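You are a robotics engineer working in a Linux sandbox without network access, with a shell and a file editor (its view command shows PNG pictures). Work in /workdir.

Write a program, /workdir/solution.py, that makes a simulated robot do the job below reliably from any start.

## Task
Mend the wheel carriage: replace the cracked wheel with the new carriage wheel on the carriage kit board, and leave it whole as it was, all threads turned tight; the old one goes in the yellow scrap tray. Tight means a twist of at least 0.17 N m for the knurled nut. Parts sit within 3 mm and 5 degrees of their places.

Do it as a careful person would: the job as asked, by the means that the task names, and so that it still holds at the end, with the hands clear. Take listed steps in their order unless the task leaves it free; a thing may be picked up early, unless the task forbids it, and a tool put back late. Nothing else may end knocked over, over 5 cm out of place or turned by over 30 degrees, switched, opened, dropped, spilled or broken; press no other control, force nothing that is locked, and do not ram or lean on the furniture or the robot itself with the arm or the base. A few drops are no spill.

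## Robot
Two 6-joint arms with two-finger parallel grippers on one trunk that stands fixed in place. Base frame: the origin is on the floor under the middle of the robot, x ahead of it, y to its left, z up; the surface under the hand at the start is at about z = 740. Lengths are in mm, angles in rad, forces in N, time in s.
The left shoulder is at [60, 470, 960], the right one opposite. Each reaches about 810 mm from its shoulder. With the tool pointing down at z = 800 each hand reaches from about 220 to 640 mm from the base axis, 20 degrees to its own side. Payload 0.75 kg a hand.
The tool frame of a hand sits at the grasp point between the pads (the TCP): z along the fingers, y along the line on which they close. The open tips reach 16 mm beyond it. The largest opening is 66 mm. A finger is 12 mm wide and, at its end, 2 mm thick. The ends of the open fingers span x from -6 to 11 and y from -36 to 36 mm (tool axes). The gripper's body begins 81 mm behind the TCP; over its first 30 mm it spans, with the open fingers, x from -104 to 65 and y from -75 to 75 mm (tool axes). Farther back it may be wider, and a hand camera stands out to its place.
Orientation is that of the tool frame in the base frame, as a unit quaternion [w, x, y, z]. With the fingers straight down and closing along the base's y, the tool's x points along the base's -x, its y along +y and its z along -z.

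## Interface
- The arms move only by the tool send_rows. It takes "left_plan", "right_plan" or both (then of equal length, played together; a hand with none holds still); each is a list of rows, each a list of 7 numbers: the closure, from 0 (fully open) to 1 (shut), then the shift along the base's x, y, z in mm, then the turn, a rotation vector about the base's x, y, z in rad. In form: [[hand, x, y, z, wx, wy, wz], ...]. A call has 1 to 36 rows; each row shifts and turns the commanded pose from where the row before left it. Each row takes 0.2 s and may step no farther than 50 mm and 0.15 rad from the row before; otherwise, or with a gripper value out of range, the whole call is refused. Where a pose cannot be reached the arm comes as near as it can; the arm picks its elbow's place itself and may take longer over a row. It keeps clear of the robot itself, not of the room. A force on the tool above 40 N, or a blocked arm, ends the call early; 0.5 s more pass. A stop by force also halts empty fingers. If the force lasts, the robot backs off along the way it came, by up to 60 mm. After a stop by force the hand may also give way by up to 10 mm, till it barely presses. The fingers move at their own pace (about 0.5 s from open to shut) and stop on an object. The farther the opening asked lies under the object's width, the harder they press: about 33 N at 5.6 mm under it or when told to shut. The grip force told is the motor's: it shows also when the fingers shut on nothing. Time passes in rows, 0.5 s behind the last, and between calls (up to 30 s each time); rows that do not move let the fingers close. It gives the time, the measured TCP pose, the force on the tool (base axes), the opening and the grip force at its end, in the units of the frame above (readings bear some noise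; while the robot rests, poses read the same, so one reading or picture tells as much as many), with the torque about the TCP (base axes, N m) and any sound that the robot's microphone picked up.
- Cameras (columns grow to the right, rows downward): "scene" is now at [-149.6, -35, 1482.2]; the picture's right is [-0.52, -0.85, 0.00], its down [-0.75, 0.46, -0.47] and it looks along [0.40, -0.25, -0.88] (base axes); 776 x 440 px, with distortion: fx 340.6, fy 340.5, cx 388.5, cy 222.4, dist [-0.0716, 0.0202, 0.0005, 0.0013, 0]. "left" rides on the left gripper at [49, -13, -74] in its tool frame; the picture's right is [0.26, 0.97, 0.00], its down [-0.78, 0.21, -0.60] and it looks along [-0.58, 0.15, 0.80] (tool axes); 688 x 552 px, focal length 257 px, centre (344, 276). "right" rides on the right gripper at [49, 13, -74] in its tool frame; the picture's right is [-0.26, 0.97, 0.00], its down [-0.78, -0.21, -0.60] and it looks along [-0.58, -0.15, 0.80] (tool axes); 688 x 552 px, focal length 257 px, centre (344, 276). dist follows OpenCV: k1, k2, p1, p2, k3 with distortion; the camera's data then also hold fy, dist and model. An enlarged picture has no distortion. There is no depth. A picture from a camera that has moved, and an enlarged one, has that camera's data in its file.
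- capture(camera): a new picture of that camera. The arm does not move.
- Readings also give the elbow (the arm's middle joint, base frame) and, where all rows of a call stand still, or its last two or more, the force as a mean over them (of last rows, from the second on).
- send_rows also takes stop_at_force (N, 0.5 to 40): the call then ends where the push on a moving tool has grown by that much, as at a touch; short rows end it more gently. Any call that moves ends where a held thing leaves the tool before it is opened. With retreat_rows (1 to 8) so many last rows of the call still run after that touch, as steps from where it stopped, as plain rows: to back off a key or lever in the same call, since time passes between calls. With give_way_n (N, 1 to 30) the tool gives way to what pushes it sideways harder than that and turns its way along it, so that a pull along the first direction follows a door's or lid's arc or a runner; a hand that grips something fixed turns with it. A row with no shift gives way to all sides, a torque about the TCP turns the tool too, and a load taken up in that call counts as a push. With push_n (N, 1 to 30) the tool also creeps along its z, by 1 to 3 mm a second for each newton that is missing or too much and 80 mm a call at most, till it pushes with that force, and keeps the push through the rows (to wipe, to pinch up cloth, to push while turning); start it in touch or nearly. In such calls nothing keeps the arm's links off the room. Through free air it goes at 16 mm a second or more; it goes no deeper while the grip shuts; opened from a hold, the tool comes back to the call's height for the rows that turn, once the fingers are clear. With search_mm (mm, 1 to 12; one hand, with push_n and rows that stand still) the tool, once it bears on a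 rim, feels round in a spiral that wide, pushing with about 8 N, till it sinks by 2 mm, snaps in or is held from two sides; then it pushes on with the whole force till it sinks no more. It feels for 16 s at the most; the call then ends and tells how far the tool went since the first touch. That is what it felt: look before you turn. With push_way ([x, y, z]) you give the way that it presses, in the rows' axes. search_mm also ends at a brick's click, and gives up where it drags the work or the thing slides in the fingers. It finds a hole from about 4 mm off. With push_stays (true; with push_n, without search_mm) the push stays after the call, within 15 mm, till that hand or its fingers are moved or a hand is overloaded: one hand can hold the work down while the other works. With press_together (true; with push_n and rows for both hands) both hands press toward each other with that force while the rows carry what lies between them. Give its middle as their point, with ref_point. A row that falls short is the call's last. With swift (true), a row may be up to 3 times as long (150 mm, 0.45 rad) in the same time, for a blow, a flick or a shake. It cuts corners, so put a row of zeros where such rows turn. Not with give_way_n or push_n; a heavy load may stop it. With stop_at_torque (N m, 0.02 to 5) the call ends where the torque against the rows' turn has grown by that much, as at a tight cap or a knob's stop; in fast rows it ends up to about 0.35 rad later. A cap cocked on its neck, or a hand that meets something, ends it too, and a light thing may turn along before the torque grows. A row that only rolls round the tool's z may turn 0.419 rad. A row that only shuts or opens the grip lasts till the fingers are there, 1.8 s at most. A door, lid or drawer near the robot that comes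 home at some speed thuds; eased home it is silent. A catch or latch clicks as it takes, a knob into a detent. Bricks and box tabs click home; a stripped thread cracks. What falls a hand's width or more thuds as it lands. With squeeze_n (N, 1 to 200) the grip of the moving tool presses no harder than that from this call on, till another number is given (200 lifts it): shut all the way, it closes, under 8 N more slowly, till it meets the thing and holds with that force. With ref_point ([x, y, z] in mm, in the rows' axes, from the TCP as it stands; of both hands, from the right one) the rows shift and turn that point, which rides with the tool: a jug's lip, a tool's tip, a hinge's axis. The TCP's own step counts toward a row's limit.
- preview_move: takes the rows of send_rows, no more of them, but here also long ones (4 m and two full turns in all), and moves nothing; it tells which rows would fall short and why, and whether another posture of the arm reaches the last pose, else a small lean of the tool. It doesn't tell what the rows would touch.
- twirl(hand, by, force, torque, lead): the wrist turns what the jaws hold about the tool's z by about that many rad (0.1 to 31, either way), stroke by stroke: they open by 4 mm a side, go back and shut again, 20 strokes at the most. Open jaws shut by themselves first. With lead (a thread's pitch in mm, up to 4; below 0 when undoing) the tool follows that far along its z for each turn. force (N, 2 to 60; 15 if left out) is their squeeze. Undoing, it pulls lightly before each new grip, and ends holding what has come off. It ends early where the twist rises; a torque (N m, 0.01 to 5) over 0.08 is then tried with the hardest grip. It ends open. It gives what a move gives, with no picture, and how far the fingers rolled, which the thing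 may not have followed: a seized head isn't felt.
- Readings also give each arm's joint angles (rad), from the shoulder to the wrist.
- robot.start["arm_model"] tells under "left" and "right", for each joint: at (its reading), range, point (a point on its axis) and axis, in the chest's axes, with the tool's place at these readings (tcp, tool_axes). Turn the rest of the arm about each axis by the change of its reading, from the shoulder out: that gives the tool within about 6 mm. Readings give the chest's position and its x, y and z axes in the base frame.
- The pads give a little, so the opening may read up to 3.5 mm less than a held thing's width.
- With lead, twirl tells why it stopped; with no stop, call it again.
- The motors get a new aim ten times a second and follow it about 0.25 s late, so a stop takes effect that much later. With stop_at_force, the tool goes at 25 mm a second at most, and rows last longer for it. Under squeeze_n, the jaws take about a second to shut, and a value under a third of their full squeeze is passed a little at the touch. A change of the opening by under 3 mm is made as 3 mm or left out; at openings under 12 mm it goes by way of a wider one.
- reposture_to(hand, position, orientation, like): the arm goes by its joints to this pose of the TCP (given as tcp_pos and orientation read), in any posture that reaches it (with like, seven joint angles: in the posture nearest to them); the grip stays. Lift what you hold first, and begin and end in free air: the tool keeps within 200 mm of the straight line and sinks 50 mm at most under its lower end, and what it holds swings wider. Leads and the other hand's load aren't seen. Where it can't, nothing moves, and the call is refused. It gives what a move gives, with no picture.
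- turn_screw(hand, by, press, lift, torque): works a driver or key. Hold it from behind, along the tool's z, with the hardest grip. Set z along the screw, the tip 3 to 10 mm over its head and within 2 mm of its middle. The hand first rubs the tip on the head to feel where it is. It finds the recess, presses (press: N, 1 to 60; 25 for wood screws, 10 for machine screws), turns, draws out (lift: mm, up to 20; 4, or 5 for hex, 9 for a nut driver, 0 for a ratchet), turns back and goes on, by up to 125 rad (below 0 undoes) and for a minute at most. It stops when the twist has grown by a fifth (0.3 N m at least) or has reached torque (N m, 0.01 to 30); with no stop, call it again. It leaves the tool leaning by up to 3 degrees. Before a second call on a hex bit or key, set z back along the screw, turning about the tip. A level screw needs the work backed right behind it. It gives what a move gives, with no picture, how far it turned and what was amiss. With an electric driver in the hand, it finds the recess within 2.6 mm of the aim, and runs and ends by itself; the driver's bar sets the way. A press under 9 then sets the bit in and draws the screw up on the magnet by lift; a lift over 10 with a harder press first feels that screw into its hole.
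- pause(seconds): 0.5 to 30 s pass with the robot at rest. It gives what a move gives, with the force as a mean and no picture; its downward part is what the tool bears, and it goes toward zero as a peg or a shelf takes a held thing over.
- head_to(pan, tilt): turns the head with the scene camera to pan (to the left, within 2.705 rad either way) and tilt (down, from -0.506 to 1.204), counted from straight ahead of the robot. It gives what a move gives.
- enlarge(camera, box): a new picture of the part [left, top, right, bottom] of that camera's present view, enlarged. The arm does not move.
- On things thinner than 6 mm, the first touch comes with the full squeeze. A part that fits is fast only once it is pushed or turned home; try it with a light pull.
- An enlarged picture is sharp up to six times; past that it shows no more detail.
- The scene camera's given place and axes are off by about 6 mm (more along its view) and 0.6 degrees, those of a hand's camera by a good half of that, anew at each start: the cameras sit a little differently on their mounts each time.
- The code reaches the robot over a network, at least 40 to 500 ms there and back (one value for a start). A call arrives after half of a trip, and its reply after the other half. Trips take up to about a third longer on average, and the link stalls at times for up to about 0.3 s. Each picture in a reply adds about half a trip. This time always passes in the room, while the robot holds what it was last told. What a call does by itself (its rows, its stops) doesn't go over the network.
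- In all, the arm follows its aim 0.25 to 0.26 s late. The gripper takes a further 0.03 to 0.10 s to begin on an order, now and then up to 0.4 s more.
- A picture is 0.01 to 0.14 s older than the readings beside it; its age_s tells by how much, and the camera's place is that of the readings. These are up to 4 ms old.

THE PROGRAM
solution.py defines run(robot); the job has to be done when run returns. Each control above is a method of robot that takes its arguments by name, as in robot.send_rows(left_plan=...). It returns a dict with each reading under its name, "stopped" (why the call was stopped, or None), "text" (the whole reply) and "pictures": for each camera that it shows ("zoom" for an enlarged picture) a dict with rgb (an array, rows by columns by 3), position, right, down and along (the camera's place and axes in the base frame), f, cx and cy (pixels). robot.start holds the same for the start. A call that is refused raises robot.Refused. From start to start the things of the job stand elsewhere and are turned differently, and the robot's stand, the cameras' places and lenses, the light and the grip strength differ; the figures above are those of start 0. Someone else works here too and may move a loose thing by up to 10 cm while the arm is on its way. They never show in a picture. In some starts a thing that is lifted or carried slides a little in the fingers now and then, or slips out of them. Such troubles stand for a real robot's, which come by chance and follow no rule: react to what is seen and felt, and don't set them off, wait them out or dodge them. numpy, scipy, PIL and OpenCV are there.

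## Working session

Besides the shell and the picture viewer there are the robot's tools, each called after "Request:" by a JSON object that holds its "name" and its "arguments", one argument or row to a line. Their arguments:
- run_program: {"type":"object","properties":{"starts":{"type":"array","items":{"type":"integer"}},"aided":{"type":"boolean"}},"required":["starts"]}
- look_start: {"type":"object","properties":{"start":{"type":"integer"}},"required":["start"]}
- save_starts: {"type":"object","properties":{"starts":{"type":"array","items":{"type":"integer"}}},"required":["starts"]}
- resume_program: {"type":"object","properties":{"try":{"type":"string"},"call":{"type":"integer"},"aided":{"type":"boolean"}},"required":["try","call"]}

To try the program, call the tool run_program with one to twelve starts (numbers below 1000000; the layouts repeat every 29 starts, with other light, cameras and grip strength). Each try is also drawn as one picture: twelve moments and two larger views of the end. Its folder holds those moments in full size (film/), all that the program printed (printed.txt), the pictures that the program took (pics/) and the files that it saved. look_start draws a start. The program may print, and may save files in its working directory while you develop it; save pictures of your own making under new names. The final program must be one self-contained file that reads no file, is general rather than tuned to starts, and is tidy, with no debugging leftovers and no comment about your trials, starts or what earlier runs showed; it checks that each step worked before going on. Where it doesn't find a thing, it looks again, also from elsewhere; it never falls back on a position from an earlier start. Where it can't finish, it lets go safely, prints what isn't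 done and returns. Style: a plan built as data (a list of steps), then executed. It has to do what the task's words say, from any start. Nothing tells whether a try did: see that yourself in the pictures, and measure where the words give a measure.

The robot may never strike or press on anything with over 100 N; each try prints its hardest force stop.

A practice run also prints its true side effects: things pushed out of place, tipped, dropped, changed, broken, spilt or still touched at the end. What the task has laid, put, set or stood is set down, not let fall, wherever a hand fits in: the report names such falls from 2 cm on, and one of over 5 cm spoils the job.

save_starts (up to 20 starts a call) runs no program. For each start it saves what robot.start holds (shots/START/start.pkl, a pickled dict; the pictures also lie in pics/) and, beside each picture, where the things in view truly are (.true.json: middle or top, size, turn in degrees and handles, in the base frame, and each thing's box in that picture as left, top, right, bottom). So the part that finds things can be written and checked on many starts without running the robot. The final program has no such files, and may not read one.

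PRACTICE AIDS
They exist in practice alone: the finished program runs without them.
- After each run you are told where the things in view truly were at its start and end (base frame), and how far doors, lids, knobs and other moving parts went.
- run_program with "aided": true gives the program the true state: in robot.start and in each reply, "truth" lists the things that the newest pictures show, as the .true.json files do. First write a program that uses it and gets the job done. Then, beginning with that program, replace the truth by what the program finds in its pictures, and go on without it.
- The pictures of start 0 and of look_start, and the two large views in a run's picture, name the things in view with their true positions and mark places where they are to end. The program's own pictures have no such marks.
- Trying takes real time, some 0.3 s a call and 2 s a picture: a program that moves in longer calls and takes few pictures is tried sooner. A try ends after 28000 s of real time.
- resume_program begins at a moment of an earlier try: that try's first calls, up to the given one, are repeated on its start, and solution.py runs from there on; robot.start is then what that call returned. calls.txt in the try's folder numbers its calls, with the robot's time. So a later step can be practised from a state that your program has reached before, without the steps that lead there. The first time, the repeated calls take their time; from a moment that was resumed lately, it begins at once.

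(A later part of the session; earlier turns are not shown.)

```bash
cd /workdir && cat src/f_hands.py
```

```text
# ---------------------------------------------------------------- looking, taking and putting

HAND_BOX, SCENE_BOX = [124, 30, 564, 383], [218, 125, 558, 318]
HEAD_POSES = [(-0.08, 0.93), (-0.25, 0.98), (0.1, 0.98)]
FIRST_SOUGHT = ["carriage", "tray", "new wheel"]
CLEARANCE = 11.0
LOOSE = (20, 20, 10, 0.08, 0.08, 0.3)
LYING = (8, 8, 3, 0.015, 0.015, 0.2)
HELD = (4, 4, 4, 0.03, 0.03, 0.1)
ON_POST = (0.6, 0.6, 2, 0.005, 0.005, 0.1)


def merit(sighting):
    return sighting.score * sighting.edges


class Hands:
    """The robot at the bench: one arm works at a time, the other is parked."""

    def __init__(self, robot):
        self.robot, self.bench = robot, Bench()
        self.arms = [Arm(robot, side) for side in ("left", "right")]
        self.arm, self.held, self.grasp, self.askew, self.first_image = None, None, None, False, None

    def place(self, name):
        return self.arm.tool @ self.grasp if name == self.held else self.bench.place(name)

    def height(self, name):
        """How high a part's foot is on the carriage."""
        return self.bench.on_carriage(self.place(name))[2]

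    def nearest(self, frame):
        return min(self.arms, key=lambda arm: arm.span(frame[:3, 3]))

    def park(self, arm):
        if arm.tool[2, 3] < BOARD + 115:
            arm.glide(raised(arm.tool, BOARD + 125 - arm.tool[2, 3]))
        arm.reposture(pointing_down([250, np.sign(arm.shoulder[1]) * 400, 1000], np.pi))

    def use(self, arm):
        if self.arm not in (None, arm):
            self.park(self.arm)
        self.arm = arm
        if not arm.calibrated:
            self.calibrate()

    def overview(self, pan, tilt):
        self.robot.head_to(pan=pan, tilt=tilt)
        picture = self.robot.enlarge(camera="scene", box=SCENE_BOX)["pictures"]["zoom"]
        axes = turn(turn_of(np.array([picture["right"], picture["down"], picture["along"]]).T))
        return View(picture, pose(picture["position"], axes))

    def survey(self):
        """Park the arms and see from the head where the loose things are."""
        for arm in self.arms:
            self.park(arm)
        bench, first = self.bench, "peg" not in self.bench.places
        for pan, tilt in HEAD_POSES:
            view = self.overview(pan, tilt)
            if self.first_image is None:
                self.first_image = view.image
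            if first:
                bench.board, bench.board_half = view.wooden_rectangle(np.array([420, -40, BOARD]))
            loose = FIRST_SOUGHT if first else [name for name in bench.places if name != "peg"]
            missing = [name for name in loose if not self.spot(view, name)]
            if not missing:
                break
        if set(missing) - set(bench.places):
            raise Trouble(f"the {missing[0]} is not in sight")
        if first:
            bench.places["peg"] = bench.places["new wheel"]

    def spot(self, view, name):
        """Find a thing in the head's picture; a better measured pose that agrees with it is kept."""
        bench, kind, known = self.bench, self.bench.kind(name), self.bench.places.get(name)
        height = known[2, 3] if known is not None else BOARD + PEG_SEAT * (name == "new wheel")
        found = view.search(kind, np.r_[bench.board[:2, 3], height], 380, lambda at: bench.apart(name, at))
        away = lambda place: 0 if known is None else norm((place - known)[:2, 3])
        self.robot.say('spot', name, [('%.2f' % s, p[:2, 3].round().tolist()) for s, p in found])
        places = [place for score, place in found if score > max(0.75 * found[0][0], kind.least - 0.05)]
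        if places and (known is None or min(map(away, places)) > 22):
            bench.places[name] = min(places, key=away)
        return bool(places)

    def look(self):
        arm = self.arm
        picture = self.robot.enlarge(camera=arm.side, box=HAND_BOX)["pictures"]["zoom"]
        if arm.mount is None:
            view = View(picture, MOUNTS[arm.side])
            fits = [view.fit(pose(shift), finger_shapes(arm.gap, 1), (5, 5, 5, 0.002, 0.002, 0.002), 6)
                    for shift in [(0, 0, 0), (0, 4, 0), (0, -4, 0), (-3, 0, 5), (3, 0, -5)]]
            arm.mount = inverse(max(fits, key=lambda fit: fit.score).frame) @ MOUNTS[arm.side]
        view = View(picture, arm.tool @ arm.mount)
        view.hide(arm.tool, finger_shapes(arm.gap))
        self.notes = []
        if self.held:
            fit = self.fit(view, self.held, self.place(self.held), HELD)
            if fit.score > 0.35:
                self.grasp = inverse(arm.tool) @ fit.frame
            self.askew = fit.score <= 0.35
            view.hide(self.place(self.held), PARTS[self.held].kind.shapes if self.held != "carriage" else [])
        return view

    def fit(self, view, name, guess, spread, blank=None):
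        shapes = self.bench.kind(name, blank).shapes
        fit = view.fit(guess, shapes, spread, 4)
        if fit.score < 0.65:
            fit = max(fit, view.fit(guess, shapes, 2 * np.array(spread), 10),
                      *(view.fit(guess, shapes, spread, 3, aside) for aside in ring(2.5, 0, count=4)), key=merit)
        self.notes.extend([name, '%.2f/%d' % (fit.score, fit.edges), (fit.frame - guess)[:3, 3], np.degrees(turn_of(fit.frame[:3, :3] @ guess[:3, :3].T)).round(1)])
        return fit

    def measure(self, view, name, guess, spread, blank=None):
        fit = self.fit(view, name, guess, spread, blank)
        if fit.score < 0.35:
            self.robot.say('see FAILED', *self.notes)
            raise Trouble(f"the {name} is not where it should be")
        return fit.frame

    def overhead(self, place, roll=0.0):
        """A pose for looking at a place from above; without roll the camera is on the shoulder's side."""
        arm = self.arm
        spot = arm.shoulder + (place - arm.shoulder) * np.clip(arm.span(place) + 15, 250, 565) / arm.span(place)
        return pointing_down([*spot[:2], BOARD + 125], arm.yaw_for(place, roll))

    def pick_out(self, view, name, spread, least=0.5):
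        """The best sighting of a thing within a hand's width of where it was."""
        bench, kind, place = self.bench, self.bench.kind(name), self.bench.places[name]
        guesses = [flat(place)]
        score, guess = view.search(kind, place[:3, 3], 105, lambda at: bench.apart(name, at))[0]
        if score > kind.least:
            guesses += [raised(guess, z) for z in (-spread[2] / 2, spread[2] / 2)]
            drop, eye = bench.ground(name, guess[:3, 3]) - guess[2, 3], guess[:3, 3] - view.frame[:3, 3]
            guesses += [pose(eye * drop / eye[2]) @ guess] * int(abs(drop) > 3)
        turns = np.arange(4 if oblong(name) else 1) * np.pi / 2
        fits = [view.fit(guess @ level((0, 0, 0), yaw), kind.shapes, spread, 6) for guess in guesses for yaw in turns]
        if max(fits, key=merit).score < 0.65:
            fits += [self.fit(view, name, guess @ level((0, 0, 0), yaw), spread) for guess in guesses for yaw in turns]
        best = max(fits, key=merit)
        self.robot.say('pick', name, '%.2f' % score, np.array([f.score for f in fits]), best.edges, best.frame[:3, 3], 'moved', (best.frame - place)[:3, 3], 'yaw %.1f' % np.degrees(yaw_of(best.frame)))
        if best.score < least or best.edges < 30:
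            raise Trouble(f"the {name} is not where it was")
        return best.frame

    def refresh(self, view):
        """Follow those loose parts that a picture clearly shows elsewhere than they were."""
        bench = self.bench
        for name in [name for name in bench.seats if name in bench.places]:
            with suppress(Trouble):
                frame = flat(self.pick_out(view, name, LYING, least=0.75))
                if norm((frame - bench.places[name])[:2, 3]) > 12:
                    self.robot.say('REFRESHED', name, frame[:3, 3], bench.places[name][:3, 3])
                    bench.places[name] = frame

    def calibrate(self):
        """Correct the arm's readings by two sightings of a thing that stands level on the board."""
        arm, bench, tools, frames = self.arm, self.bench, [], []
        name = min(("carriage", "tray"), key=lambda name: max(arm.span(self.place(name)[:3, 3]), 650))
        for side in (-40, 40):
            place = self.place(name)[:3, 3]
            self.travel(self.overhead(place + np.cross([0, 0, side / arm.span(place)], place - arm.shoulder)))
            frames.append(self.pick_out(self.look(), name, LOOSE))
            tools.append(arm.tool[:3, 3])
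            bench.places[name] = level([*frames[-1][:2, 3], BOARD], yaw_of(frames[-1]))
        tilt = turn(np.cross(np.mean(frames, axis=0)[:3, 2], [0, 0, 1]))
        offsets = [tilt @ (frame[:3, 3] - tool) for frame, tool in zip(frames, tools)]
        moved, seen = complex(*(tools[1] - tools[0])[:2]), complex(*(offsets[0] - offsets[1])[:2])
        spin = np.angle(moved / seen) if abs(moved - seen) < 15 else 0.0
        place = tools[1] + turn([0, 0, spin]) @ offsets[1]
        arm.skew = turn([0, 0, spin]) @ tilt @ arm.skew
        arm.shift[2] += BOARD - place[2]
        arm.calibrated = True
        bench.places[name] = level([*place[:2], BOARD], yaw_of(frames[1]) + spin)
        self.robot.say('calibrate', arm.side, name, np.degrees(turn_of(arm.skew)), arm.shift, abs(moved), abs(seen), place, np.degrees(yaw_of(frames[1]) + spin), self.robot.tr('plate'))

    def find(self, name, stand=None):
        """Look for a thing from overhead or from the pose that stand gives, and follow it if it was moved."""
        whole = "carriage" if name in self.bench.fitted else name
        for _ in range(3):
            before = self.bench.places[whole]
            self.travel(stand() if stand else self.overhead(self.place(name)[:3, 3]))
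            view = self.look()
            self.bench.places[whole] = flat(self.pick_out(view, whole, LYING))
            if norm((self.bench.places[whole] - before)[:2, 3]) < 25:
                break
        self.refresh(view)
        return view

    def see(self, name=None):
        """Measure from nearby how the held thing sits in the fingers, and where another is."""
        view, bench = self.look(), self.bench
        if name in bench.fitted:
            blank = None if name in ("cover", "cracked wheel") else name
            carriage = bench.places["carriage"] = self.measure(view, "carriage", flat(bench.places["carriage"]), LYING, blank)
            if blank:
                guess = carriage @ pose((*bench.seats[name][:2], bench.fitted[name][2, 3]))
                bench.fitted[name] = inverse(carriage) @ self.measure(view, name, guess, ON_POST)
            self.notes += ['local', bench.fitted[name][:3, 3]]
        elif name:
            bench.places[name] = self.measure(view, name, flat(bench.places[name]), LYING)
            if self.held: self.notes += ['local', bench.on_carriage(self.place(self.held))]
        self.robot.say('see', *self.notes)

    def travel(self, goal):
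        """Go over what stands on the way, to goal or as far above it as that takes."""
        arm, below = self.arm, TIP + (PARTS[self.held].tips if self.held else 0)
        if self.held and oblong(self.held):
            swept = np.linspace(*(at(tool @ self.grasp, footprint(self.held)) for tool in (arm.tool, goal)), 20)
        else:
            swept = np.linspace(arm.tool[:3, 3], goal[:3, 3], 20)[:, None] + ring(15, 0, count=8)
        height = BOARD + self.bench.tallest(swept, self.held) + 8 + below
        if arm.tool[2, 3] < height - 3:
            arm.glide(raised(arm.tool, height - arm.tool[2, 3]))
        if arm.adrift:
            arm.glide(raised(arm.tool, 20))
            arm.reposture(arm.tool)
        arm.glide(raised(goal, max(0, height - goal[2, 3])))

    def grip_pose(self, name, roll=0.0):
        """The tool's pose for gripping a thing; a round one is gripped with the last joint at roll."""
        arm, place = self.arm, self.place(name)
        yaw = arm.yaw_for(place[:3, 3], roll)
        if name in UPENDED.values():
            yaw += np.clip(wrap(yaw_of(place) - yaw), -STROKE, STROKE)
        elif oblong(name):
            yaw += wrap(2 * (yaw_of(place) - yaw)) / 2
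        return arm.stance(at(place, [0, 0, PARTS[name].tips]), yaw)

    def roomy_roll(self, name):
        """The angle of the last joint that leaves the open fingers room round a loose, round thing."""
        if oblong(name) or name in self.bench.fitted or self.arm.span(self.place(name)[:3, 3]) > FULL_REACH:
            return 0.0
        fingers = np.vstack([np.linspace(*np.split(body.points, 2), 12).reshape(-1, 3)
                             for body in finger_shapes(self.arm.opening)])
        room = lambda roll: self.bench.room(at(self.grip_pose(name, roll), fingers), name)
        return max(np.linspace(-1.5, 1.5, 13), key=lambda roll: min(room(roll), 10) - abs(roll))

    def close_in(self, name, roll=None):
        """Bring the open fingers round a thing."""
        arm = self.arm
        arm.opening = PARTS[name].width + CLEARANCE
        self.find(name)
        roll = self.roomy_roll(name) if roll is None else roll
        self.robot.say('roll', roll)
        above = lambda: raised(self.grip_pose(name, roll), 22)
        self.travel(above())
        arm.reach(above(), 2.0)
        self.see(name)
        if norm((above() - arm.tool)[:2, 3]) > 2:
            arm.reach(above(), 1.5)
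        arm.reach(self.grip_pose(name, roll), 1.2, pace=8)
        self.centre_on(name, roll)

    def centre_on(self, name, roll):
        self.see(name)
        goal = self.grip_pose(name, roll)
        miss = (goal - self.arm.tool)[:3, 3]
        if tilt_of(self.arm.tool @ inverse(goal)) > 0.018:
            self.robot.say('straighten')
            self.arm.reach(goal, 1.2, pace=8)
        elif norm(miss) > 1.2:
            self.arm.nudge(miss)

    def pinch(self, name):
        arm, width = self.arm, PARTS[name].width
        self.grasp = inverse(arm.tool) @ self.place(name)
        self.grasp[1, 3] = 0
        arm.grip(0)
        self.robot.say('pinch', name, self.arm.gap, self.grasp[:3, 3])
        if not -4 < arm.gap - width < 2:
            arm.grip(max(width, arm.gap) + CLEARANCE)
            raise Trouble(f"the fingers did not close on the {name}")
        self.held, arm.held_gap = name, arm.gap
        self.bench.forget(name)

    def release(self):
        name = self.held
        self.bench.note(name, self.place(name))
        self.held = None
        self.arm.grip(PARTS[name].width + CLEARANCE)

    def lift(self):
        """Lift the held thing off its post or off the board."""
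        height = self.place(self.held)[2, 3] - BOARD
        self.arm.nudge(np.array([0, 0, max(PARTS[self.held].post + 6 - height if height > 6 else 0, 10)]), free=False)
        self.see()

    def take(self, name):
        self.close_in(name)
        if name == "new wheel" and self.bench.gap("peg", self.place(name)[:3, 3]) < 20:
            self.bench.places["peg"] = self.place(name)
        self.pinch(name)
        self.lift()

    def hand_for(self, place, roll=0.0):
        """The tool's pose that brings the held thing to place."""
        arm = self.arm
        if oblong(self.held):
            return place @ inverse(self.grasp)
        axes = arm.stance(place[:3, 3], arm.yaw_for(place[:3, 3], roll))[:3, :3]
        if tilt_of(self.grasp) > 0.08 and arm.span(place[:3, 3]) < FULL_REACH:
            axes = turn(np.cross(axes @ self.grasp[:3, 2], [0, 0, 1])) @ axes
        return pose(place[:3, 3] - axes @ self.grasp[:3, 3], axes)

    def lower(self, height):
        """Go down till the held thing's foot bears on something at this height."""
        for _ in range(5):
            above = self.place(self.held)[2, 3] - height
            if above > 0.5:
                self.arm.nudge(np.array([0, 0, -min(above + 1.5, 10)]), free=False)
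            if above - (self.place(self.held)[2, 3] - height) < 1:
                break

    def put(self, place):
        """Set the held thing down."""
        arm, name = self.arm, self.held
        self.travel(raised(self.hand_for(place), 8))
        self.see()
        arm.reach(raised(self.hand_for(place), 7), 2.5)
        self.lower(place[2, 3])
        self.robot.say('put', name, (self.place(name) - place)[:3, 3], arm.force)
        self.release()
        self.bench.places[name][2, 3] = place[2, 3]
        arm.nudge(np.array([0, 0, 20.0]))

    def set_down(self, near, arms, reach, turns=(0,)):
        """Put the held thing on a free spot near a pose, after a look at what lies round it."""
        def choose():
            return self.bench.free_spot(self.held, near, arms, reach, turns=turns)[1]

        self.travel(raised(self.hand_for(choose()), 8 if self.held == "carriage" else 40))
        self.refresh(self.look())
        self.put(choose())

    def start_on(self, roll, offset):
        """Bring the held part over its post, give or take offset, and feel it onto the tip; tell whether it went on."""
        arm, bench, name = self.arm, self.bench, self.held
        post, hiding = PARTS[name].post, oblong(name)

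        def target(z, aside=0.0):
            return bench.places["carriage"] @ pose(np.r_[bench.seats[name][:2], z] + offset + [0, aside, 0])

        sightings = []
        for aside in (-35, 35) if hiding else (0,):
            self.find("carriage", lambda: self.hand_for(target(STUD_TOP + 8, aside), roll))
            sightings.append(bench.places["carriage"])
        if norm((sightings[0] - sightings[-1])[:3, 3]) < 5:
            bench.places["carriage"] = flat(np.mean(sightings, axis=0))
        self.travel(self.hand_for(target(post + 5), roll))
        arm.reach(self.hand_for(target(post + 5), roll), 1.5)
        for _ in range(10):
            self.see(None if hiding else "carriage")
            if self.askew:
                raise Trouble(f"the {name} sits askew in the fingers")
            miss, above = (target(post + 3) - self.place(name))[:3, 3], self.height(name) - post
            spin = wrap(yaw_of(target(0)) - yaw_of(self.place(name))) * hiding
            self.robot.say('miss', miss, '%.2f' % np.degrees(spin), 'above %.1f' % above, 'tilt %.1f' % np.degrees(tilt_of(self.place(name))))
            if above < -2.5:
                return True
            if above > 0 and norm(miss[:2]) + 48 * abs(spin) > 1.0:
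                arm.nudge(miss, spin, free=False)
                continue
            if above > 1:
                arm.nudge(np.r_[miss[:2], -above], spin, free=False)
            arm.press(5)
        return False

    def slip_on(self, height, roll=0.0):
        """Lower the held part over its post till it rests at this height on the carriage."""
        name = self.held
        for offset in (np.zeros(3), *ring(1.8, 0, count=5)[::-1]):
            if self.start_on(roll, offset):
                self.lower(self.bench.places["carriage"][2, 3] + height)
                self.arm.press(4)
                self.arm.press(0)
                self.see(None if oblong(name) else "carriage")
                self.robot.say('lowered', self.height(name), self.arm.force)
                if abs(self.height(name) - height) < 4.5:
                    return
            self.lift()
        raise Trouble(f"the {name} does not go on")
```

```bash
cd /workdir && cat src/g_job.py; cat sm.sh; cat dev.py
```

```text
# ---------------------------------------------------------------- the job

WRENCH, NUT_FREE, TIGHT = 0.47, 39.0, 0.2
PERCHES = [TABLE, BOARD, BOARD + WHEEL_SEAT, BOARD + NUT_SEAT, BOARD + STUD_TOP]
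HANDLES = [(*stud, 0) for stud in STUDS]


class Job(Hands):
    """The steps of the job; each may be begun again from wherever it broke off."""

    home = worker = None

    def look_round(self, _):
        self.survey()

    def draw_near(self, name):
        """Choose the arm for the work and move the carriage to where it reaches both nuts with ease."""
        bench = self.bench
        self.use(self.worker or self.nearest(self.place(name)))
        self.find(name)
        place = bench.places[name]
        able = [arm for arm in self.arms if arm is self.arm or arm.span(place[:3, 3]) < FULL_REACH]
        spots = {arm: bench.free_spot(name, place, [arm], EASY_REACH, HANDLES) for arm in able}
        if self.worker is None:
            self.home = place
            handy = self.nearest(self.place("new wheel"))
            self.worker = min(able, key=lambda arm: spots[arm][0] + 50 * (arm is not handy))
        self.use(self.worker)
        self.robot.say('worker', self.worker.side, spots[self.worker][0], self.home[:3, 3], spots[self.worker][1][:3, 3])
        if spots[self.worker][0] > 15:
            self.take(name)
            self.put(spots[self.worker][1])
            self.see(name)

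    def set_aside(self):
        name, aside = self.held, pose((0, np.sign(self.arm.shoulder[1]) * 60, 0))
        turns = (0, -0.4, 0.4, -0.8, 0.8) if oblong(name) else (0,)
        self.set_down(aside @ self.place(name), [self.arm], EASY_REACH + 10, turns)
        self.see(name)

    def wrench(self, way, **options):
        """Turn the held nut a little and slowly, with the carriage pressed on the board so that it stays."""
        arm = self.arm
        arm.press(6)
        stopped = arm.roll(arm.aim[5] + way * WRENCH, 0.06, **options)["stopped"]
        self.robot.say('wrenched', '%.2f' % arm.joints[5], arm.force, arm.torque, options, bool(stopped))
        return bool(stopped)

    def stroke(self, way, warily=False):
        """Turn the held nut as far as the wrist goes; tell whether it stuck."""
        arm = self.arm
        arm.press(7 if warily else 3)
        stopped = arm.roll(way * STROKE, 0.16 if warily else 0.41, stop_at_torque=0.12)["stopped"]
        self.robot.say('rolled', '%.2f' % arm.joints[5], arm.force, arm.torque)
        return bool(stopped)

    def regrip(self, way):
        arm, name = self.arm, self.held
        arm.press(0)
        self.release()
        if arm.adrift:
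            self.close_in(name, -way * STROKE)
        else:
            arm.roll(-way * STROKE)
            self.centre_on(name, -way * STROKE)
        self.robot.say(self.robot.tr('plate', 'nut'))

    def comes_off(self, name):
        """Pull lightly on the held nut, and tell whether it has left its thread."""
        arm = self.arm
        arm.press(0)
        start = arm.tool[2, 3]
        for _ in range(3):
            if arm.tool[2, 3] < start + 5:
                arm.nudge(np.array([0, 0, 7.0]), free=False)
        self.see("carriage")
        if self.height(name) > NUT_FREE + 2.5:
            return True
        self.lower(self.place(name)[2, 3] + start - arm.tool[2, 3])
        return False

    def take_off_nut(self, name):
        self.use(self.worker)
        if name not in self.bench.fitted:
            return self.find(name)
        self.close_in(name, STROKE)
        stuck = True
        for stroke in range(16):
            height = self.height(name)
            self.pinch(name)
            if stuck and height < NUT_SEAT + 2.5:
                self.wrench(-1)
            stuck = self.stroke(-1)
            if (height > NUT_FREE - 0.9 or stroke >= 6) and self.comes_off(name):
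                self.lift()
                return self.set_aside()
            self.regrip(-1)
        raise Trouble(f"the {name} does not come off")

    def take_off(self, name):
        self.use(self.worker)
        if name not in self.bench.fitted:
            return self.find(name)
        self.take(name)
        self.set_aside()

    def single_out_wheel(self, name):
        """Tell the cracked wheel from the sound ones by its pale, chipped tyre."""
        bench = self.bench
        self.use(self.worker)
        view = self.find(name)
        tyres = [at(bench.places[name], ring(10.3, WHEEL_SEAT + 11, pin)) for pin in PINS]
        darkness = colour_classes(view.sample(view.pixels(tyres)))["dark"].mean(axis=1)
        self.robot.say('dark', darkness)
        if np.diff(np.sort(darkness))[0] < 0.2:
            raise Trouble("no wheel looks cracked")
        bench.seats["cracked wheel"] = bench.seats["new wheel"] = (*PINS[np.argmin(darkness)], WHEEL_SEAT)
        bench.fitted["cracked wheel"] = pose(bench.seats["cracked wheel"])

    def pass_to(self, arm):
        """Get the held part level into that arm's fingers, if need be by way of the board."""
        name = self.held
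        if arm is not self.arm or tilt_of(self.grasp) > 0.1:
            self.set_down(self.place(name), [self.arm, arm], FULL_REACH - 8)
            self.use(arm)
            self.take(name)

    def fetch(self, name):
        self.use(self.arm_for(self.place(name), FULL_REACH))
        self.take(name)
        self.pass_to(self.worker)

    def arm_for(self, frame, reach):
        """The working arm if a pose is within this reach of it, else the nearer one."""
        return self.worker if self.worker.span(frame[:3, 3]) < reach else self.nearest(frame)

    def scrap(self, name):
        bench = self.bench

        def floor():
            tray = bench.places["tray"][:3, 3]
            return pose(tray + (self.arm.shoulder - tray) * [1, 1, 0] * 8 / self.arm.span(tray) + [0, 0, TRAY_FLOOR])

        if bench.gap("tray", self.place(name)[:3, 3]) > 0:
            self.use(self.arm_for(self.place(name), FULL_REACH))
            self.take(name)
            self.pass_to(self.arm_for(self.place("tray"), FULL_REACH + 70))
            self.find("tray", lambda: self.hand_for(raised(floor(), 36)))
            self.put(floor())
        view = self.find("tray")
        score = view.search(IN_TRAY, floor()[:3, 3], 55, lambda at: bench.gap("tray", at) < -8)[0][0]
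        self.robot.say('in tray', score)
        if score < 0.3:
            raise Trouble(f"the {name} is not in the tray")
        bench.forget(name)

    def put_on(self, name):
        if name not in self.bench.fitted:
            self.fetch(name)
            self.slip_on(self.bench.seats[name][2])
            self.release()
            self.arm.nudge(np.array([0, 0, 22.0]))
        else:
            self.use(self.worker)
            self.find(name)
        self.see(name)

    def put_on_nut(self, name):
        if name in self.bench.fitted:
            self.use(self.worker)
            self.close_in(name, -STROKE)
            self.pinch(name)
        else:
            self.fetch(name)
            self.slip_on(NUT_FREE, -STROKE)
        for stroke in range(14):
            stuck = self.stroke(1, warily=stroke >= 6 or self.height(name) < NUT_SEAT + 2)
            self.regrip(1)
            if stuck and self.height(name) < NUT_SEAT + 2:
                return
            self.pinch(name)
        raise Trouble(f"the {name} does not run down")

    def tighten(self, name):
        """Turn a nut till the fingers slip on it, then prove the twist that it bears."""
        self.use(self.worker)
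        if norm((self.arm.tool - self.grip_pose(name))[:3, 3]) > 5:
            self.close_in(name, -STROKE)
        for _ in range(4):
            for _ in range(2):
                self.pinch(name)
                self.wrench(1)
                self.regrip(1)
            self.pinch(name)
            if self.wrench(1, stop_at_torque=TIGHT):
                self.arm.press(0)
                return self.release()
            self.regrip(1)
        raise Trouble(f"the {name} does not bear {TIGHT} N m")

    def put_back(self, name):
        """Stand the carriage where it stood."""
        self.use(self.worker)
        self.find(name)
        moved = inverse(self.home) @ self.place(name)
        if norm(moved[:2, 3]) > 12 or abs(yaw_of(moved)) > 0.15:
            self.take(name)
            self.put(self.home)
            self.see(name)

    def check_and_leave(self, name):
        self.use(self.worker)
        self.find(name)
        self.arm.grip(FULL_GAP)
        for nut in NUTS:
            self.see(nut)
            self.robot.say('final', nut, self.height(nut))
            if self.height(nut) > NUT_SEAT + 3:
                raise Trouble(f"the {nut} is not down on the cover")
        self.park(self.arm)

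    def let_go(self):
        """Free the hand of what it holds."""
        name = self.held
        if name and (self.arm.gap < 5 or self.bench.on_post(name, self.place(name))):
            self.release()
            if name in self.bench.places:
                self.bench.places[name][2, 3] = BOARD
        elif name:
            self.lift()
            self.set_aside()

    def suspect_places(self):
        """A test for places where the head's picture has changed since the start, or that it cannot see into."""
        bench, view = self.bench, self.overview(*HEAD_POSES[0])
        mask = (cv2.blur(np.abs(view.image - self.first_image).max(axis=2), (7, 7)) > 22).astype(np.uint8)
        for name in ("carriage", "tray", "peg"):
            view.paint(mask, at(bench.places[name], slab(*PARTS[name].half, 0, PARTS[name].height)), 1)
        unchanged = 1 - cv2.dilate(mask, np.ones((29, 29)))
        return lambda points: view.shows(view.pixels(points), unchanged) & (bench.inset(points) > -100)

    def sightings(self, view, name, middle, allowed, guesses=()):
        """The score, name and pose of whatever looks like a lost part near middle, on whatever it may lie."""
        bench, kind = self.bench, PARTS[name].kind
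        kind = kind._replace(ground="not " + kind.colours[0][0])
        found = [guess for z in PERCHES for score, guess in view.search(kind, np.r_[middle[:2], z], 105, allowed)
                 if score > kind.least - 0.15]
        fits = [view.fit(guess @ level((0, 0, 0), yaw), kind.shapes, LYING, 5)
                for guess in (*guesses, *found) for yaw in (0, np.pi)[:1 + oblong(name)]]
        fits = [fit for fit in fits if fit.edges > 30 and bench.bears(name, fit.frame[:3, 3])
                and view.shows(view.pixels(at(fit.frame, kind.shapes[-1].points))[None], view.hidden).mean() > 0.85]
        self.robot.say('sight', name, middle.round(), [('%.2f/%d' % (f.score, f.edges), f.frame[:3, 3].round().tolist()) for f in sorted(fits, key=lambda f: f.score)[-2:]])
        return [(fit.score, name, fit.frame) for fit in fits]

    def hunt(self, name, last):
        """Look for a part with the hands' cameras: where the head saw it, where it was, then wherever it could be."""
        bench, allowed = self.bench, self.suspect_places()
        grid = square(bench.board[:3, 3], 90, 5.0)
        points = grid[allowed(grid)]
        tiles = (points[:, :2] // 130) @ [1, 100]
        spots = [spot for spot in (self.place(name)[:3, 3], last[:3, 3]) if allowed(spot[None, None])]
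        for spot in sorted((points[tiles == tile].mean(axis=0) for tile in set(tiles)), key=lambda at: norm(at - last[:3, 3])):
            spots += [spot] * all(norm((spot - other)[:2]) > 50 for other in spots)
        seat = bench.places["carriage"] @ pose(bench.seats[name])
        best = (0.54, None, None)
        for spot, roll in product(spots, (0.0, 1.0, -1.0)):
            self.use(self.arm_for(pose(spot), FULL_REACH + 100))
            self.travel(self.overhead(spot, roll))
            view = self.look()
            for frame, shapes in bench.lookalikes(name):
                view.hide(frame, shapes)
            found = self.sightings(view, name, spot, allowed, [seat, raised(seat, NUT_FREE - NUT_SEAT), flat(last)])
            if name in UPENDED:
                view.hide(bench.places["carriage"], bench.kind("carriage").shapes)
                found += self.sightings(view, UPENDED[name], spot, allowed)
            best = max([best, *found], key=lambda sighting: sighting[0])
            if best[0] > 0.8:
                break
        if best[1] == name:
            bench.note(name, best[2])
        elif best[1]:
            self.lay_flat(name, best[2])

    def lay_flat(self, name, frame):
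        """Move a part that stands on its rim to a free spot, and tip it onto its underside with the finger tips."""
        bench, alias = self.bench, UPENDED[name]
        bench.note(alias, frame)
        self.use(self.arm_for(frame, FULL_REACH))
        self.take(alias)
        view, held = self.look(), self.place(alias)
        fit = max((self.fit(view, alias, held @ way, HELD) for way in (pose(), level((-4, 0, 0), np.pi))), key=merit)
        self.grasp = inverse(self.arm.tool) @ fit.frame
        self.set_down(fit.frame, [self.arm], EASY_REACH - 20)
        self.see(alias)
        frame, yaw = self.place(alias), yaw_of(self.arm.tool)
        start, end = (self.arm.stance(at(frame, [x, 0, 19]), yaw) for x in (-26, 10))
        self.arm.grip(4)
        self.travel(raised(start, 20))
        self.arm.reach(start, 1.5, pace=8)
        self.arm.glide(end, pace=3, free=False)
        self.arm.grip(PARTS[name].width + CLEARANCE)
        bench.forget(alias)
        bench.note(name, frame @ pose((15, 0, 0)))

    def recover(self, name):
        """Empty the hand and see anew where things are, most closely the one of the step that failed."""
        self.let_go()
        self.bench.forget(UPENDED.get(name))
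        last = self.place(name) if name in self.bench.seats else None
        self.survey()
        if last is not None:
            self.hunt(name, last)

    def give_up(self):
        """Put down what the hand holds, at worst right where it is, and take the arms away."""
        with suppress(Exception):
            self.let_go()
        if self.held:
            with suppress(Exception):
                self.lower(TABLE)
                self.release()
        for arm in self.arms:
            with suppress(Exception):
                self.park(arm)


# ---------------------------------------------------------------- the plan

Step = namedtuple("Step", "title action thing")
PLAN = [Step("survey the board", Job.look_round, "board"),
        Step("bring the carriage within reach", Job.draw_near, "carriage"),
        Step("take off the first nut", Job.take_off_nut, "first nut"),
        Step("take off the second nut", Job.take_off_nut, "second nut"),
        Step("take off the cover", Job.take_off, "cover"),
        Step("single out the cracked wheel", Job.single_out_wheel, "carriage"),
        Step("put the cracked wheel in the scrap tray", Job.scrap, "cracked wheel"),
        Step("fit the new wheel", Job.put_on, "new wheel"),
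        Step("put the cover back", Job.put_on, "cover"),
        Step("put the first nut back", Job.put_on_nut, "first nut"),
        Step("tighten the first nut", Job.tighten, "first nut"),
        Step("put the second nut back", Job.put_on_nut, "second nut"),
        Step("tighten the second nut", Job.tighten, "second nut"),
        Step("stand the carriage where it stood", Job.put_back, "carriage"),
        Step("look the work over and take the hands away", Job.check_and_leave, "carriage")]
ATTEMPTS = 6


def carry_out(job, step):
    """Try a step till it works; tell whether it did."""
    for attempt in range(ATTEMPTS):
        try:
            if attempt:
                job.recover(step.thing)
            step.action(job, step.thing)
            return True
        except Exception as trouble:
            job.robot.say('TROUBLE', trouble)
            print(f"Trying to {step.title}: {trouble}")
    return False


def run(robot):
    job = Job(robot)
    for done, step in enumerate(PLAN):
        if not carry_out(job, step):
            job.give_up()
            print("Not done:", "; ".join(left.title for left in PLAN[done:]))
            return
    print("The carriage is mended and the cracked wheel lies in the scrap tray.")
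#!/bin/bash
# sm.sh RUNNO : troubles and stops of each start
for d in runs/$1_start*; do echo "== $d $(tail -1 $d/dev.txt | cut -c1-40)"; grep -E "TROUBLE|EXC|FAILED|TXT" $d/dev.txt | grep -v "torque grew" | sed 's/the commanded pose is now the measured one//; s/  */ /g' | cut -c1-${2:-150} | head -${3:-8}; done


import pickle, time, base64, traceback
np.set_printoptions(precision=2,suppress=True,linewidth=220)
class Spy:
    def __init__(s,robot,n=0):
        s._r=robot; s.start=robot.start; s.Refused=robot.Refused; s.log=[]; s.n=n; s.last=robot.start; s.things=[]; s.f=open('dev.txt','w'); s.note(robot.start); s.job=None
    def note(s,r):
        if 'truth' in r: s.things=r['truth']
    def tr(s,*names): return ' '.join('%s%s y%s t%s'%(t['name'][-9:],[int(x) for x in t['centre']],t.get('yaw'),t.get('tilt')) for t in s.things if 'centre' in t and any(n in t['name'] for n in names))
    def say(s,*a):
        print(s.n,'t%.0f'%s.last['time_s'],*a,file=s.f,flush=True)
        if isinstance(a[0],str) and a[0]=='TROUBLE':
            s.keep('trouble%d'%s.n)
            if not isinstance(a[1],(Trouble,s.Refused)): s.say('EXC',traceback.format_exc()[-600:])
    def __getattr__(s,name):
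        def call(**k):
            if name=='enlarge' and s.job: s.keep('look%03d'%(s.n+1))
            r=getattr(s._r,name)(**k); s.n+=1; s.note(r)
            if 'left_tcp_pos' in r: s.last=r
            e={a:b for a,b in r.items() if a!='pictures'}; e.update(call=name,n=s.n,args=k); s.log.append(e)
            keys=('time_s','left_','right_','left joints','right joints','chest','head')
            x=' | '.join(l for l in r['text'].split('\n') if l.strip() and not l.startswith(keys))
            if x and name not in('enlarge','capture'): s.say('   TXT',name,x[:400])
            return r
        return call
    def keep(s,tag):
        j=s.job; idx=lambda v:('ARM',j.arms.index(v)) if isinstance(v,Arm) else v
        st={'n':s.n,'job':{k:idx(v) for k,v in vars(j).items() if k not in('robot','arms','bench','first_image')},'bench':vars(j.bench),'arms':[{k:v for k,v in vars(a).items() if k!='robot'} for a in j.arms]}
        s.__dict__.setdefault('states',{})[tag]=pickle.dumps(st)
    def save(s): pickle.dump(s.log,open('log.pkl','wb')); pickle.dump(s.__dict__.get('states',{}),open('states.pkl','wb'))
def revive(blob,robot):
    st=pickle.loads(blob); j=object.__new__(Job); j.robot=robot; j.bench=Bench(); vars(j.bench).update(st['bench']); j.arms=[]
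    for d in st['arms']:
        a=object.__new__(Arm); vars(a).update(d); a.robot=robot; j.arms.append(a)
    for k,v in st['job'].items(): setattr(j,k,j.arms[v[1]] if isinstance(v,tuple) and v[:1]==('ARM',) else v)
    for a in j.arms: a.__dict__.setdefault('calibrated',a.mount is not None); a.__dict__.setdefault('adrift',False); a.__dict__.setdefault('held_gap',None)
    j.__dict__.setdefault('askew',False)
    return j,st['n']
STATE=None; FIRST=0; LAST=99; RECOVER=False
def extra(job): pass
def before(job,i): pass
def run(robot):
    robot=Spy(robot)
    if STATE: job,robot.n=revive(base64.b64decode(STATE),robot)
    else: job=Job(robot)
    robot.job=job
    if STATE: job.first_image=View(dict(rgb=cv2.imdecode(np.frombuffer(base64.b64decode(IMAGE),np.uint8),1)[...,::-1],f=1,cx=0,cy=0),None).image
    try:
        for i,step in list(enumerate(PLAN))[FIRST:LAST]:
            robot.keep('step%d'%i); robot.say('=== step',i,step.title); before(job,i)
            if not carry_out(job,step):
                job.give_up(); robot.say('GAVE UP'); return
        robot.keep('end'); robot.say('=== end'); extra(job)
    except Exception: robot.say('EXC',traceback.format_exc()[-700:]); print('EXC',traceback.format_exc()[-200:])
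    finally: robot.save()
```

Request:
{"name": "run_program", "arguments": {
  "starts": [0,1,3,4,2,7],
  "aided": true
}}

```text
start 0: the program ran to its end; ended at 3010 s after 1581 calls; force stops 0; side effects: none; picture: runs/039_start0/film.png
truly, at the start (base frame, mm): carriage plate middle [438.0, -22.0, 776.0], turned -51.0 degrees; carriage wheel middle [378.0, -207.0, 766.0], turned -88.0 degrees; carriage cover middle [438.0, -22.0, 789.0], turned -51.0 degrees; knurled nut middle [408.0, 16.0, 792.0], turned -51.0 degrees; knurled nut middle [468.0, -59.0, 792.0], turned -51.0 degrees; cracked wheel middle [423.0, -34.0, 772.0], turned -51.0 degrees; yellow scrap tray top [368.0, -298.0, 756.0], turned -124.0 degrees; scrap tray middle [368.0, -298.0, 765.0], turned -124.0 degrees; carriage kit board middle [412.0, -65.0, 752.0], turned -88.0 degrees
truly, at the end (base frame, mm): carriage plate middle [411.0, -57.0, 776.0], turned -52.0 degrees; carriage wheel middle [414.0, -30.0, 772.0], turned -52.0 degrees; carriage wheel middle [438.0, -61.0, 772.0], turned -54.0 degrees; carriage wheel middle [397.0, -68.0, 772.0], turned -13.0 degrees; carriage cover middle [412.0, -56.0, 789.0], turned -53.0 degrees; knurled nut middle [382.0, -19.0, 792.0], turned 110.0 degrees; knurled nut middle [459.0, -165.0, 759.0], turned -117.0 degrees; cracked wheel middle [363.0, -301.0, 761.0], turned -76.0 degrees; yellow scrap tray top [369.0, -297.0, 756.0], turned -124.0 degrees; scrap tray middle [369.0, -297.0, 765.0], turned -124.0 degrees; carriage kit board middle [412.0, -65.0, 752.0], turned -88.0 degrees
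Trying to take off the first nut: what the fingers held has slipped
Trying to fit the new wheel: what the fingers held has slipped
Trying to fit the new wheel: the new wheel is not where it should be
Trying to fit the new wheel: the new wheel is not where it should be
Trying to fit the new wheel: the new wheel is not where it should be
Trying to put the first nut back: what the fingers held has slipped
Trying to put the first nut back: row 1 steps farther than a row can; nothing moved
Trying to tighten the first nut: the first nut does not bear 0.2 N m
Trying to tighten the first nut: the first nut does not bear 0.2 N m
Trying to tighten the first nut: the first nut does not bear 0.2 N m
Trying to tighten the first nut: the first nut does not bear 0.2 N m
Trying to tighten the first nut: the first nut does not bear 0.2 N m
Trying to tighten the first nut: the first nut does not bear 0.2 N m

start 1: the program ran to its end; ended at 1266 s after 723 calls; force stops 0; side effects: none; picture: runs/039_start1/film.png
truly, at the start (base frame, mm): carriage plate middle [435.0, 79.0, 776.0], turned -114.0 degrees; carriage wheel middle [470.0, -133.0, 766.0], turned -86.0 degrees; carriage cover middle [435.0, 79.0, 789.0], turned -114.0 degrees; knurled nut middle [455.0, 123.0, 792.0], turned -114.0 degrees; knurled nut middle [416.0, 35.0, 792.0], turned -114.0 degrees; cracked wheel middle [418.0, 86.0, 772.0], turned -114.0 degrees; yellow scrap tray top [536.0, -224.0, 756.0], turned -86.0 degrees; carriage kit board middle [501.0, 10.0, 752.0], turned -86.0 degrees; scrap tray middle [536.0, -224.0, 765.0], turned -86.0 degrees
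truly, at the end (base frame, mm): carriage plate middle [432.0, 83.0, 776.0], turned -118.0 degrees; carriage wheel middle [415.0, 92.0, 772.0], turned -36.0 degrees; carriage cover middle [432.0, 83.0, 789.0], turned -117.0 degrees; knurled nut middle [454.0, 125.0, 792.0], turned 12.0 degrees; knurled nut middle [410.0, 40.0, 792.0], turned 75.0 degrees; cracked wheel middle [529.0, -226.0, 761.0], turned 162.0 degrees; yellow scrap tray top [536.0, -224.0, 756.0], turned -86.0 degrees; scrap tray middle [536.0, -224.0, 765.0], turned -86.0 degrees; solder station middle [8.0, -740.0, 918.0], turned 90.0 degrees
Trying to take off the second nut: what the fingers held has slipped
Trying to put the cracked wheel in the scrap tray: what the fingers held has slipped
Trying to put the cover back: what the fingers held has slipped
Trying to put the second nut back: what the fingers held has slipped
Trying to put the second nut back: the upended second nut is not where it was

start 3: the program ran to its end; ended at 1056 s after 653 calls; force stops 0; side effects: none; picture: runs/039_start3/film.png
truly, at the start (base frame, mm): carriage plate middle [426.0, 53.0, 776.0], turned -79.0 degrees; carriage wheel middle [374.0, -171.0, 766.0], turned -90.0 degrees; carriage cover middle [426.0, 53.0, 789.0], turned -79.0 degrees; knurled nut middle [417.0, 100.0, 792.0], turned -79.0 degrees; knurled nut middle [436.0, 6.0, 792.0], turned -79.0 degrees; cracked wheel middle [408.0, 49.0, 772.0], turned -79.0 degrees; yellow scrap tray top [283.0, -137.0, 756.0], turned -80.0 degrees; scrap tray middle [283.0, -137.0, 765.0], turned -80.0 degrees; carriage kit board middle [414.0, -31.0, 752.0], turned -90.0 degrees; leaflet middle [676.0, -143.0, 873.0], turned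 -90.0 degrees
truly, at the end (base frame, mm): carriage plate middle [427.0, 52.0, 776.0], turned -79.0 degrees; carriage wheel middle [408.0, 48.0, 773.0], turned -125.0 degrees; carriage cover middle [427.0, 51.0, 789.0], turned -79.0 degrees; knurled nut middle [418.0, 99.0, 792.0], turned 140.0 degrees; knurled nut middle [436.0, 4.0, 792.0], turned 31.0 degrees; cracked wheel middle [283.0, -135.0, 761.0], turned -91.0 degrees; yellow scrap tray top [283.0, -137.0, 756.0], turned -80.0 degrees; scrap tray middle [283.0, -137.0, 765.0], turned -80.0 degrees
Trying to take off the cover: what the fingers held has slipped
Trying to fit the new wheel: what the fingers held has slipped
Trying to put the first nut back: what the fingers held has slipped

start 4: the program ran to its end; ended at 2977 s after 1166 calls; force stops 0; side effects: none; picture: runs/039_start4/film.png
truly, at the start (base frame, mm): carriage plate middle [391.0, 8.0, 776.0], turned -97.0 degrees; carriage wheel middle [423.0, -231.0, 766.0], turned -87.0 degrees; carriage cover middle [391.0, 8.0, 789.0], turned -97.0 degrees; knurled nut middle [397.0, 56.0, 792.0], turned -97.0 degrees; knurled nut middle [385.0, -40.0, 792.0], turned -97.0 degrees; cracked wheel middle [372.0, 10.0, 772.0], turned -97.0 degrees; yellow scrap tray top [342.0, -153.0, 756.0], turned -90.0 degrees; scrap tray middle [342.0, -153.0, 765.0], turned -90.0 degrees; carriage kit board middle [454.0, -89.0, 752.0], turned -87.0 degrees
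truly, at the end (base frame, mm): carriage plate middle [377.0, 63.0, 776.0], turned -98.0 degrees; carriage wheel middle [398.0, 81.0, 772.0], turned -99.0 degrees; carriage wheel middle [392.0, 41.0, 772.0], turned -111.0 degrees; carriage wheel middle [374.0, 77.0, 765.0], turned -59.0 degrees; carriage cover middle [499.0, 149.0, 762.0], turned -52.0 degrees; knurled nut middle [392.0, 137.0, 759.0], turned -51.0 degrees; knurled nut middle [466.0, 81.0, 759.0], turned -134.0 degrees; cracked wheel middle [338.0, -156.0, 761.0], turned -112.0 degrees; yellow scrap tray top [342.0, -153.0, 756.0], turned -90.0 degrees; scrap tray middle [342.0, -153.0, 765.0], turned -90.0 degrees; carriage kit board middle [454.0, -89.0, 752.0], turned -87.0 degrees
Trying to take off the first nut: what the fingers held has slipped
Trying to fit the new wheel: what the fingers held has slipped
Trying to fit the new wheel: the new wheel is not where it was
Trying to fit the new wheel: the upended new wheel is not where it was
Trying to fit the new wheel: the upended new wheel is not where it was
Trying to fit the new wheel: the new wheel is not where it was
Trying to fit the new wheel: the upended new wheel is not where it was

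start 2: the program ran to its end; ended at 1010 s after 508 calls; force stops 0; side effects: vc cover is still touched; picture: runs/039_start2/film.png
truly, at the start (base frame, mm): carriage plate middle [373.0, 9.0, 776.0], turned -110.0 degrees; carriage wheel middle [366.0, -149.0, 766.0], turned -88.0 degrees; carriage cover middle [373.0, 9.0, 789.0], turned -110.0 degrees; knurled nut middle [389.0, 54.0, 792.0], turned -110.0 degrees; knurled nut middle [356.0, -37.0, 792.0], turned -110.0 degrees; cracked wheel middle [355.0, 15.0, 772.0], turned -110.0 degrees; yellow scrap tray top [352.0, -234.0, 756.0], turned -62.0 degrees; carriage kit board middle [402.0, -8.0, 752.0], turned -88.0 degrees; scrap tray middle [352.0, -234.0, 765.0], turned -62.0 degrees
truly, at the end (base frame, mm): carriage plate middle [317.0, -33.0, 776.0], turned -129.0 degrees; carriage wheel middle [343.0, -29.0, 772.0], turned -141.0 degrees; carriage wheel middle [319.0, -60.0, 772.0], turned -126.0 degrees; carriage wheel middle [302.0, -21.0, 772.0], turned -61.0 degrees; carriage cover middle [240.0, 25.0, 768.0], turned -127.0 degrees; knurled nut middle [413.0, -71.0, 759.0], turned -166.0 degrees; knurled nut middle [296.0, -148.0, 759.0], turned -158.0 degrees; cracked wheel middle [350.0, -237.0, 761.0], turned -172.0 degrees; carriage kit board middle [402.0, -8.0, 752.0], turned -88.0 degrees; scrap tray middle [352.0, -235.0, 765.0], turned -61.0 degrees
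Trying to take off the second nut: what the fingers held has slipped
Trying to put the cracked wheel in the scrap tray: what the fingers held has slipped
Trying to put the cover back: what the fingers held has slipped
Trying to put the cover back: row 1 steps farther than a row can; nothing moved
Trying to put the cover back: row 1 steps farther than a row can; nothing moved
Trying to put the cover back: row 1 steps farther than a row can; nothing moved
Trying to put the cover back: row 1 steps farther than a row can; nothing moved
Trying to put the cover back: row 1 steps farther than a row can; nothing moved

start 7: the program ran to its end; ended at 1647 s after 1037 calls; force stops 0; side effects: none; picture: runs/039_start7/film.png
truly, at the start (base frame, mm): carriage plate middle [465.0, -54.0, 776.0], turned -59.0 degrees; carriage wheel middle [366.0, -160.0, 766.0], turned -93.0 degrees; carriage cover middle [465.0, -54.0, 789.0], turned -59.0 degrees; knurled nut middle [439.0, -14.0, 792.0], turned -59.0 degrees; knurled nut middle [490.0, -95.0, 792.0], turned -59.0 degrees; cracked wheel middle [448.0, -64.0, 772.0], turned -59.0 degrees; yellow scrap tray top [304.0, -29.0, 756.0], turned -30.0 degrees; scrap tray middle [304.0, -29.0, 765.0], turned -30.0 degrees; carriage kit board middle [412.0, -22.0, 752.0], turned -93.0 degrees; leaflet middle [709.0, -150.0, 873.0], turned -94.0 degrees
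truly, at the end (base frame, mm): carriage plate middle [467.0, -54.0, 776.0], turned -58.0 degrees; carriage wheel middle [451.0, -64.0, 772.0], turned 133.0 degrees; carriage cover middle [467.0, -54.0, 789.0], turned -59.0 degrees; knurled nut middle [442.0, -13.0, 792.0], turned 93.0 degrees; knurled nut middle [492.0, -95.0, 792.0], turned 62.0 degrees; cracked wheel middle [301.0, -34.0, 761.0], turned -41.0 degrees; yellow scrap tray top [304.0, -28.0, 756.0], turned -30.0 degrees; scrap tray middle [304.0, -28.0, 765.0], turned -30.0 degrees
Trying to take off the cover: what the fingers held has slipped
Trying to fit the new wheel: what the fingers held has slipped
Trying to put the first nut back: what the fingers held has slipped
Trying to tighten the first nut: the first nut does not bear 0.2 N m
Trying to tighten the first nut: the first nut does not bear 0.2 N m
```

```bash
cd /workdir && cat sh.sh && for s in 2; do d=runs/039_start$s; grep -nE "TROUBLE|EXC|DROPPED|=== step|GAVE" $d/dev.txt | cut -c1-160; done; grep -n -A14 "DROPPED cover" runs/039_start2/dev.txt | cut -c1-220
```

```text
#!/bin/bash
# sh.sh run from to [width] : shortened dev.txt between call numbers
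d=$(ls -d runs/$1* | awk '{print length, $0}' | sort -n | head -1 | cut -d' ' -f2)
awk -v a=${2:-0} -v b=${3:-99999} '$1+0>=a && $1+0<=b && $2 ~ /^t/' $d/dev.txt | grep -E "${5:-.}" | sed 's/first nut/n1/g; s/second nut/n2/g; s/carriage/C/g; s/cracked wheel/ow/g; s/new wheel/nw/g; s/urled nut/N/g; s/age plate/P/g; s/  */ /g; s/\[ /[/g; s/ \]/]/g; s/ t[0-9]* / /' | cut -c1-${4:-200}
1:0 t0 === step 0 survey the board
5:4 t5 === step 1 bring the carriage within reach
25:35 t62 === step 2 take off the first nut
66:115 t220 === step 3 take off the second nut
102:182 t349 DROPPED second nut
103:183 t360 TROUBLE what the fingers held has slipped
115:195 t377 === step 4 take off the cover
131:218 t418 === step 5 single out the cracked wheel
138:221 t423 === step 6 put the cracked wheel in the scrap tray
149:238 t449 DROPPED cracked wheel
150:239 t455 TROUBLE what the fingers held has slipped
186:275 t514 === step 7 fit the new wheel
212:306 t562 === step 8 put the cover back
222:321 t584 DROPPED cover
223:322 t590 TROUBLE what the fingers held has slipped
327:494 t1001 TROUBLE row 1 steps farther than a row can; nothing moved
334:499 t1006 TROUBLE row 1 steps farther than a row can; nothing moved
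335:499 t1006 TROUBLE row 1 steps farther than a row can; nothing moved
336:499 t1006 TROUBLE row 1 steps farther than a row can; nothing moved
337:499 t1006 TROUBLE row 1 steps farther than a row can; nothing moved
338:500 t1009 GAVE UP
222:321 t584 DROPPED cover
223-322 t590 TROUBLE what the fingers held has slipped
224-328 t598 spot tray [('0.92', [340.0, -235.0]), ('0.47', [310.0, -193.0]), ('0.36', [364.0, -280.0])]
225-328 t598 spot carriage [('0.57', [364.0, -94.0]), ('0.55', [358.0, -34.0]), ('0.43', [280.0, -205.0])]
226-328 t598 spot first nut [('0.58', [514.0, -224.0]), ('0.49', [517.0, -307.0]), ('0.48', [515.0, -260.0])]
227-328 t598 spot second nut [('1.00', [287.0, -148.0]), ('0.59', [512.0, -223.0]), ('0.50', [515.0, -307.0])]
228-328 t598 spot cover [('0.62', [379.0, -100.0]), ('0.32', [400.0, -142.0]), ('0.28', [334.0, -145.0])]
229-330 t600 spot tray [('0.90', [340.0, -235.0]), ('0.47', [322.0, -187.0]), ('0.36', [364.0, -280.0])]
230-330 t600 spot carriage [('0.66', [322.0, -46.0]), ('0.47', [301.0, 5.0]), ('0.45', [331.0, -103.0])]
231-330 t600 spot first nut [('0.59', [514.0, -224.0]), ('0.48', [517.0, -307.0]), ('0.47', [515.0, -260.0])]
232-330 t600 spot second nut [('1.00', [287.0, -148.0]), ('0.59', [512.0, -223.0]), ('0.48', [517.0, -307.0])]
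233-330 t600 spot cover [('0.62', [379.0, -97.0]), ('0.33', [403.0, -142.0]), ('0.29', [343.0, -136.0])]
234-332 t603 spot tray [('0.90', [343.0, -238.0]), ('0.48', [319.0, -193.0]), ('0.34', [373.0, -196.0])]
235-332 t603 spot carriage [('0.64', [322.0, -49.0]), ('0.44', [328.0, -106.0]), ('0.44', [301.0, 2.0])]
236-332 t603 spot first nut [('0.60', [515.0, -227.0]), ('0.50', [518.0, -308.0]), ('0.47', [517.0, -269.0])]
```

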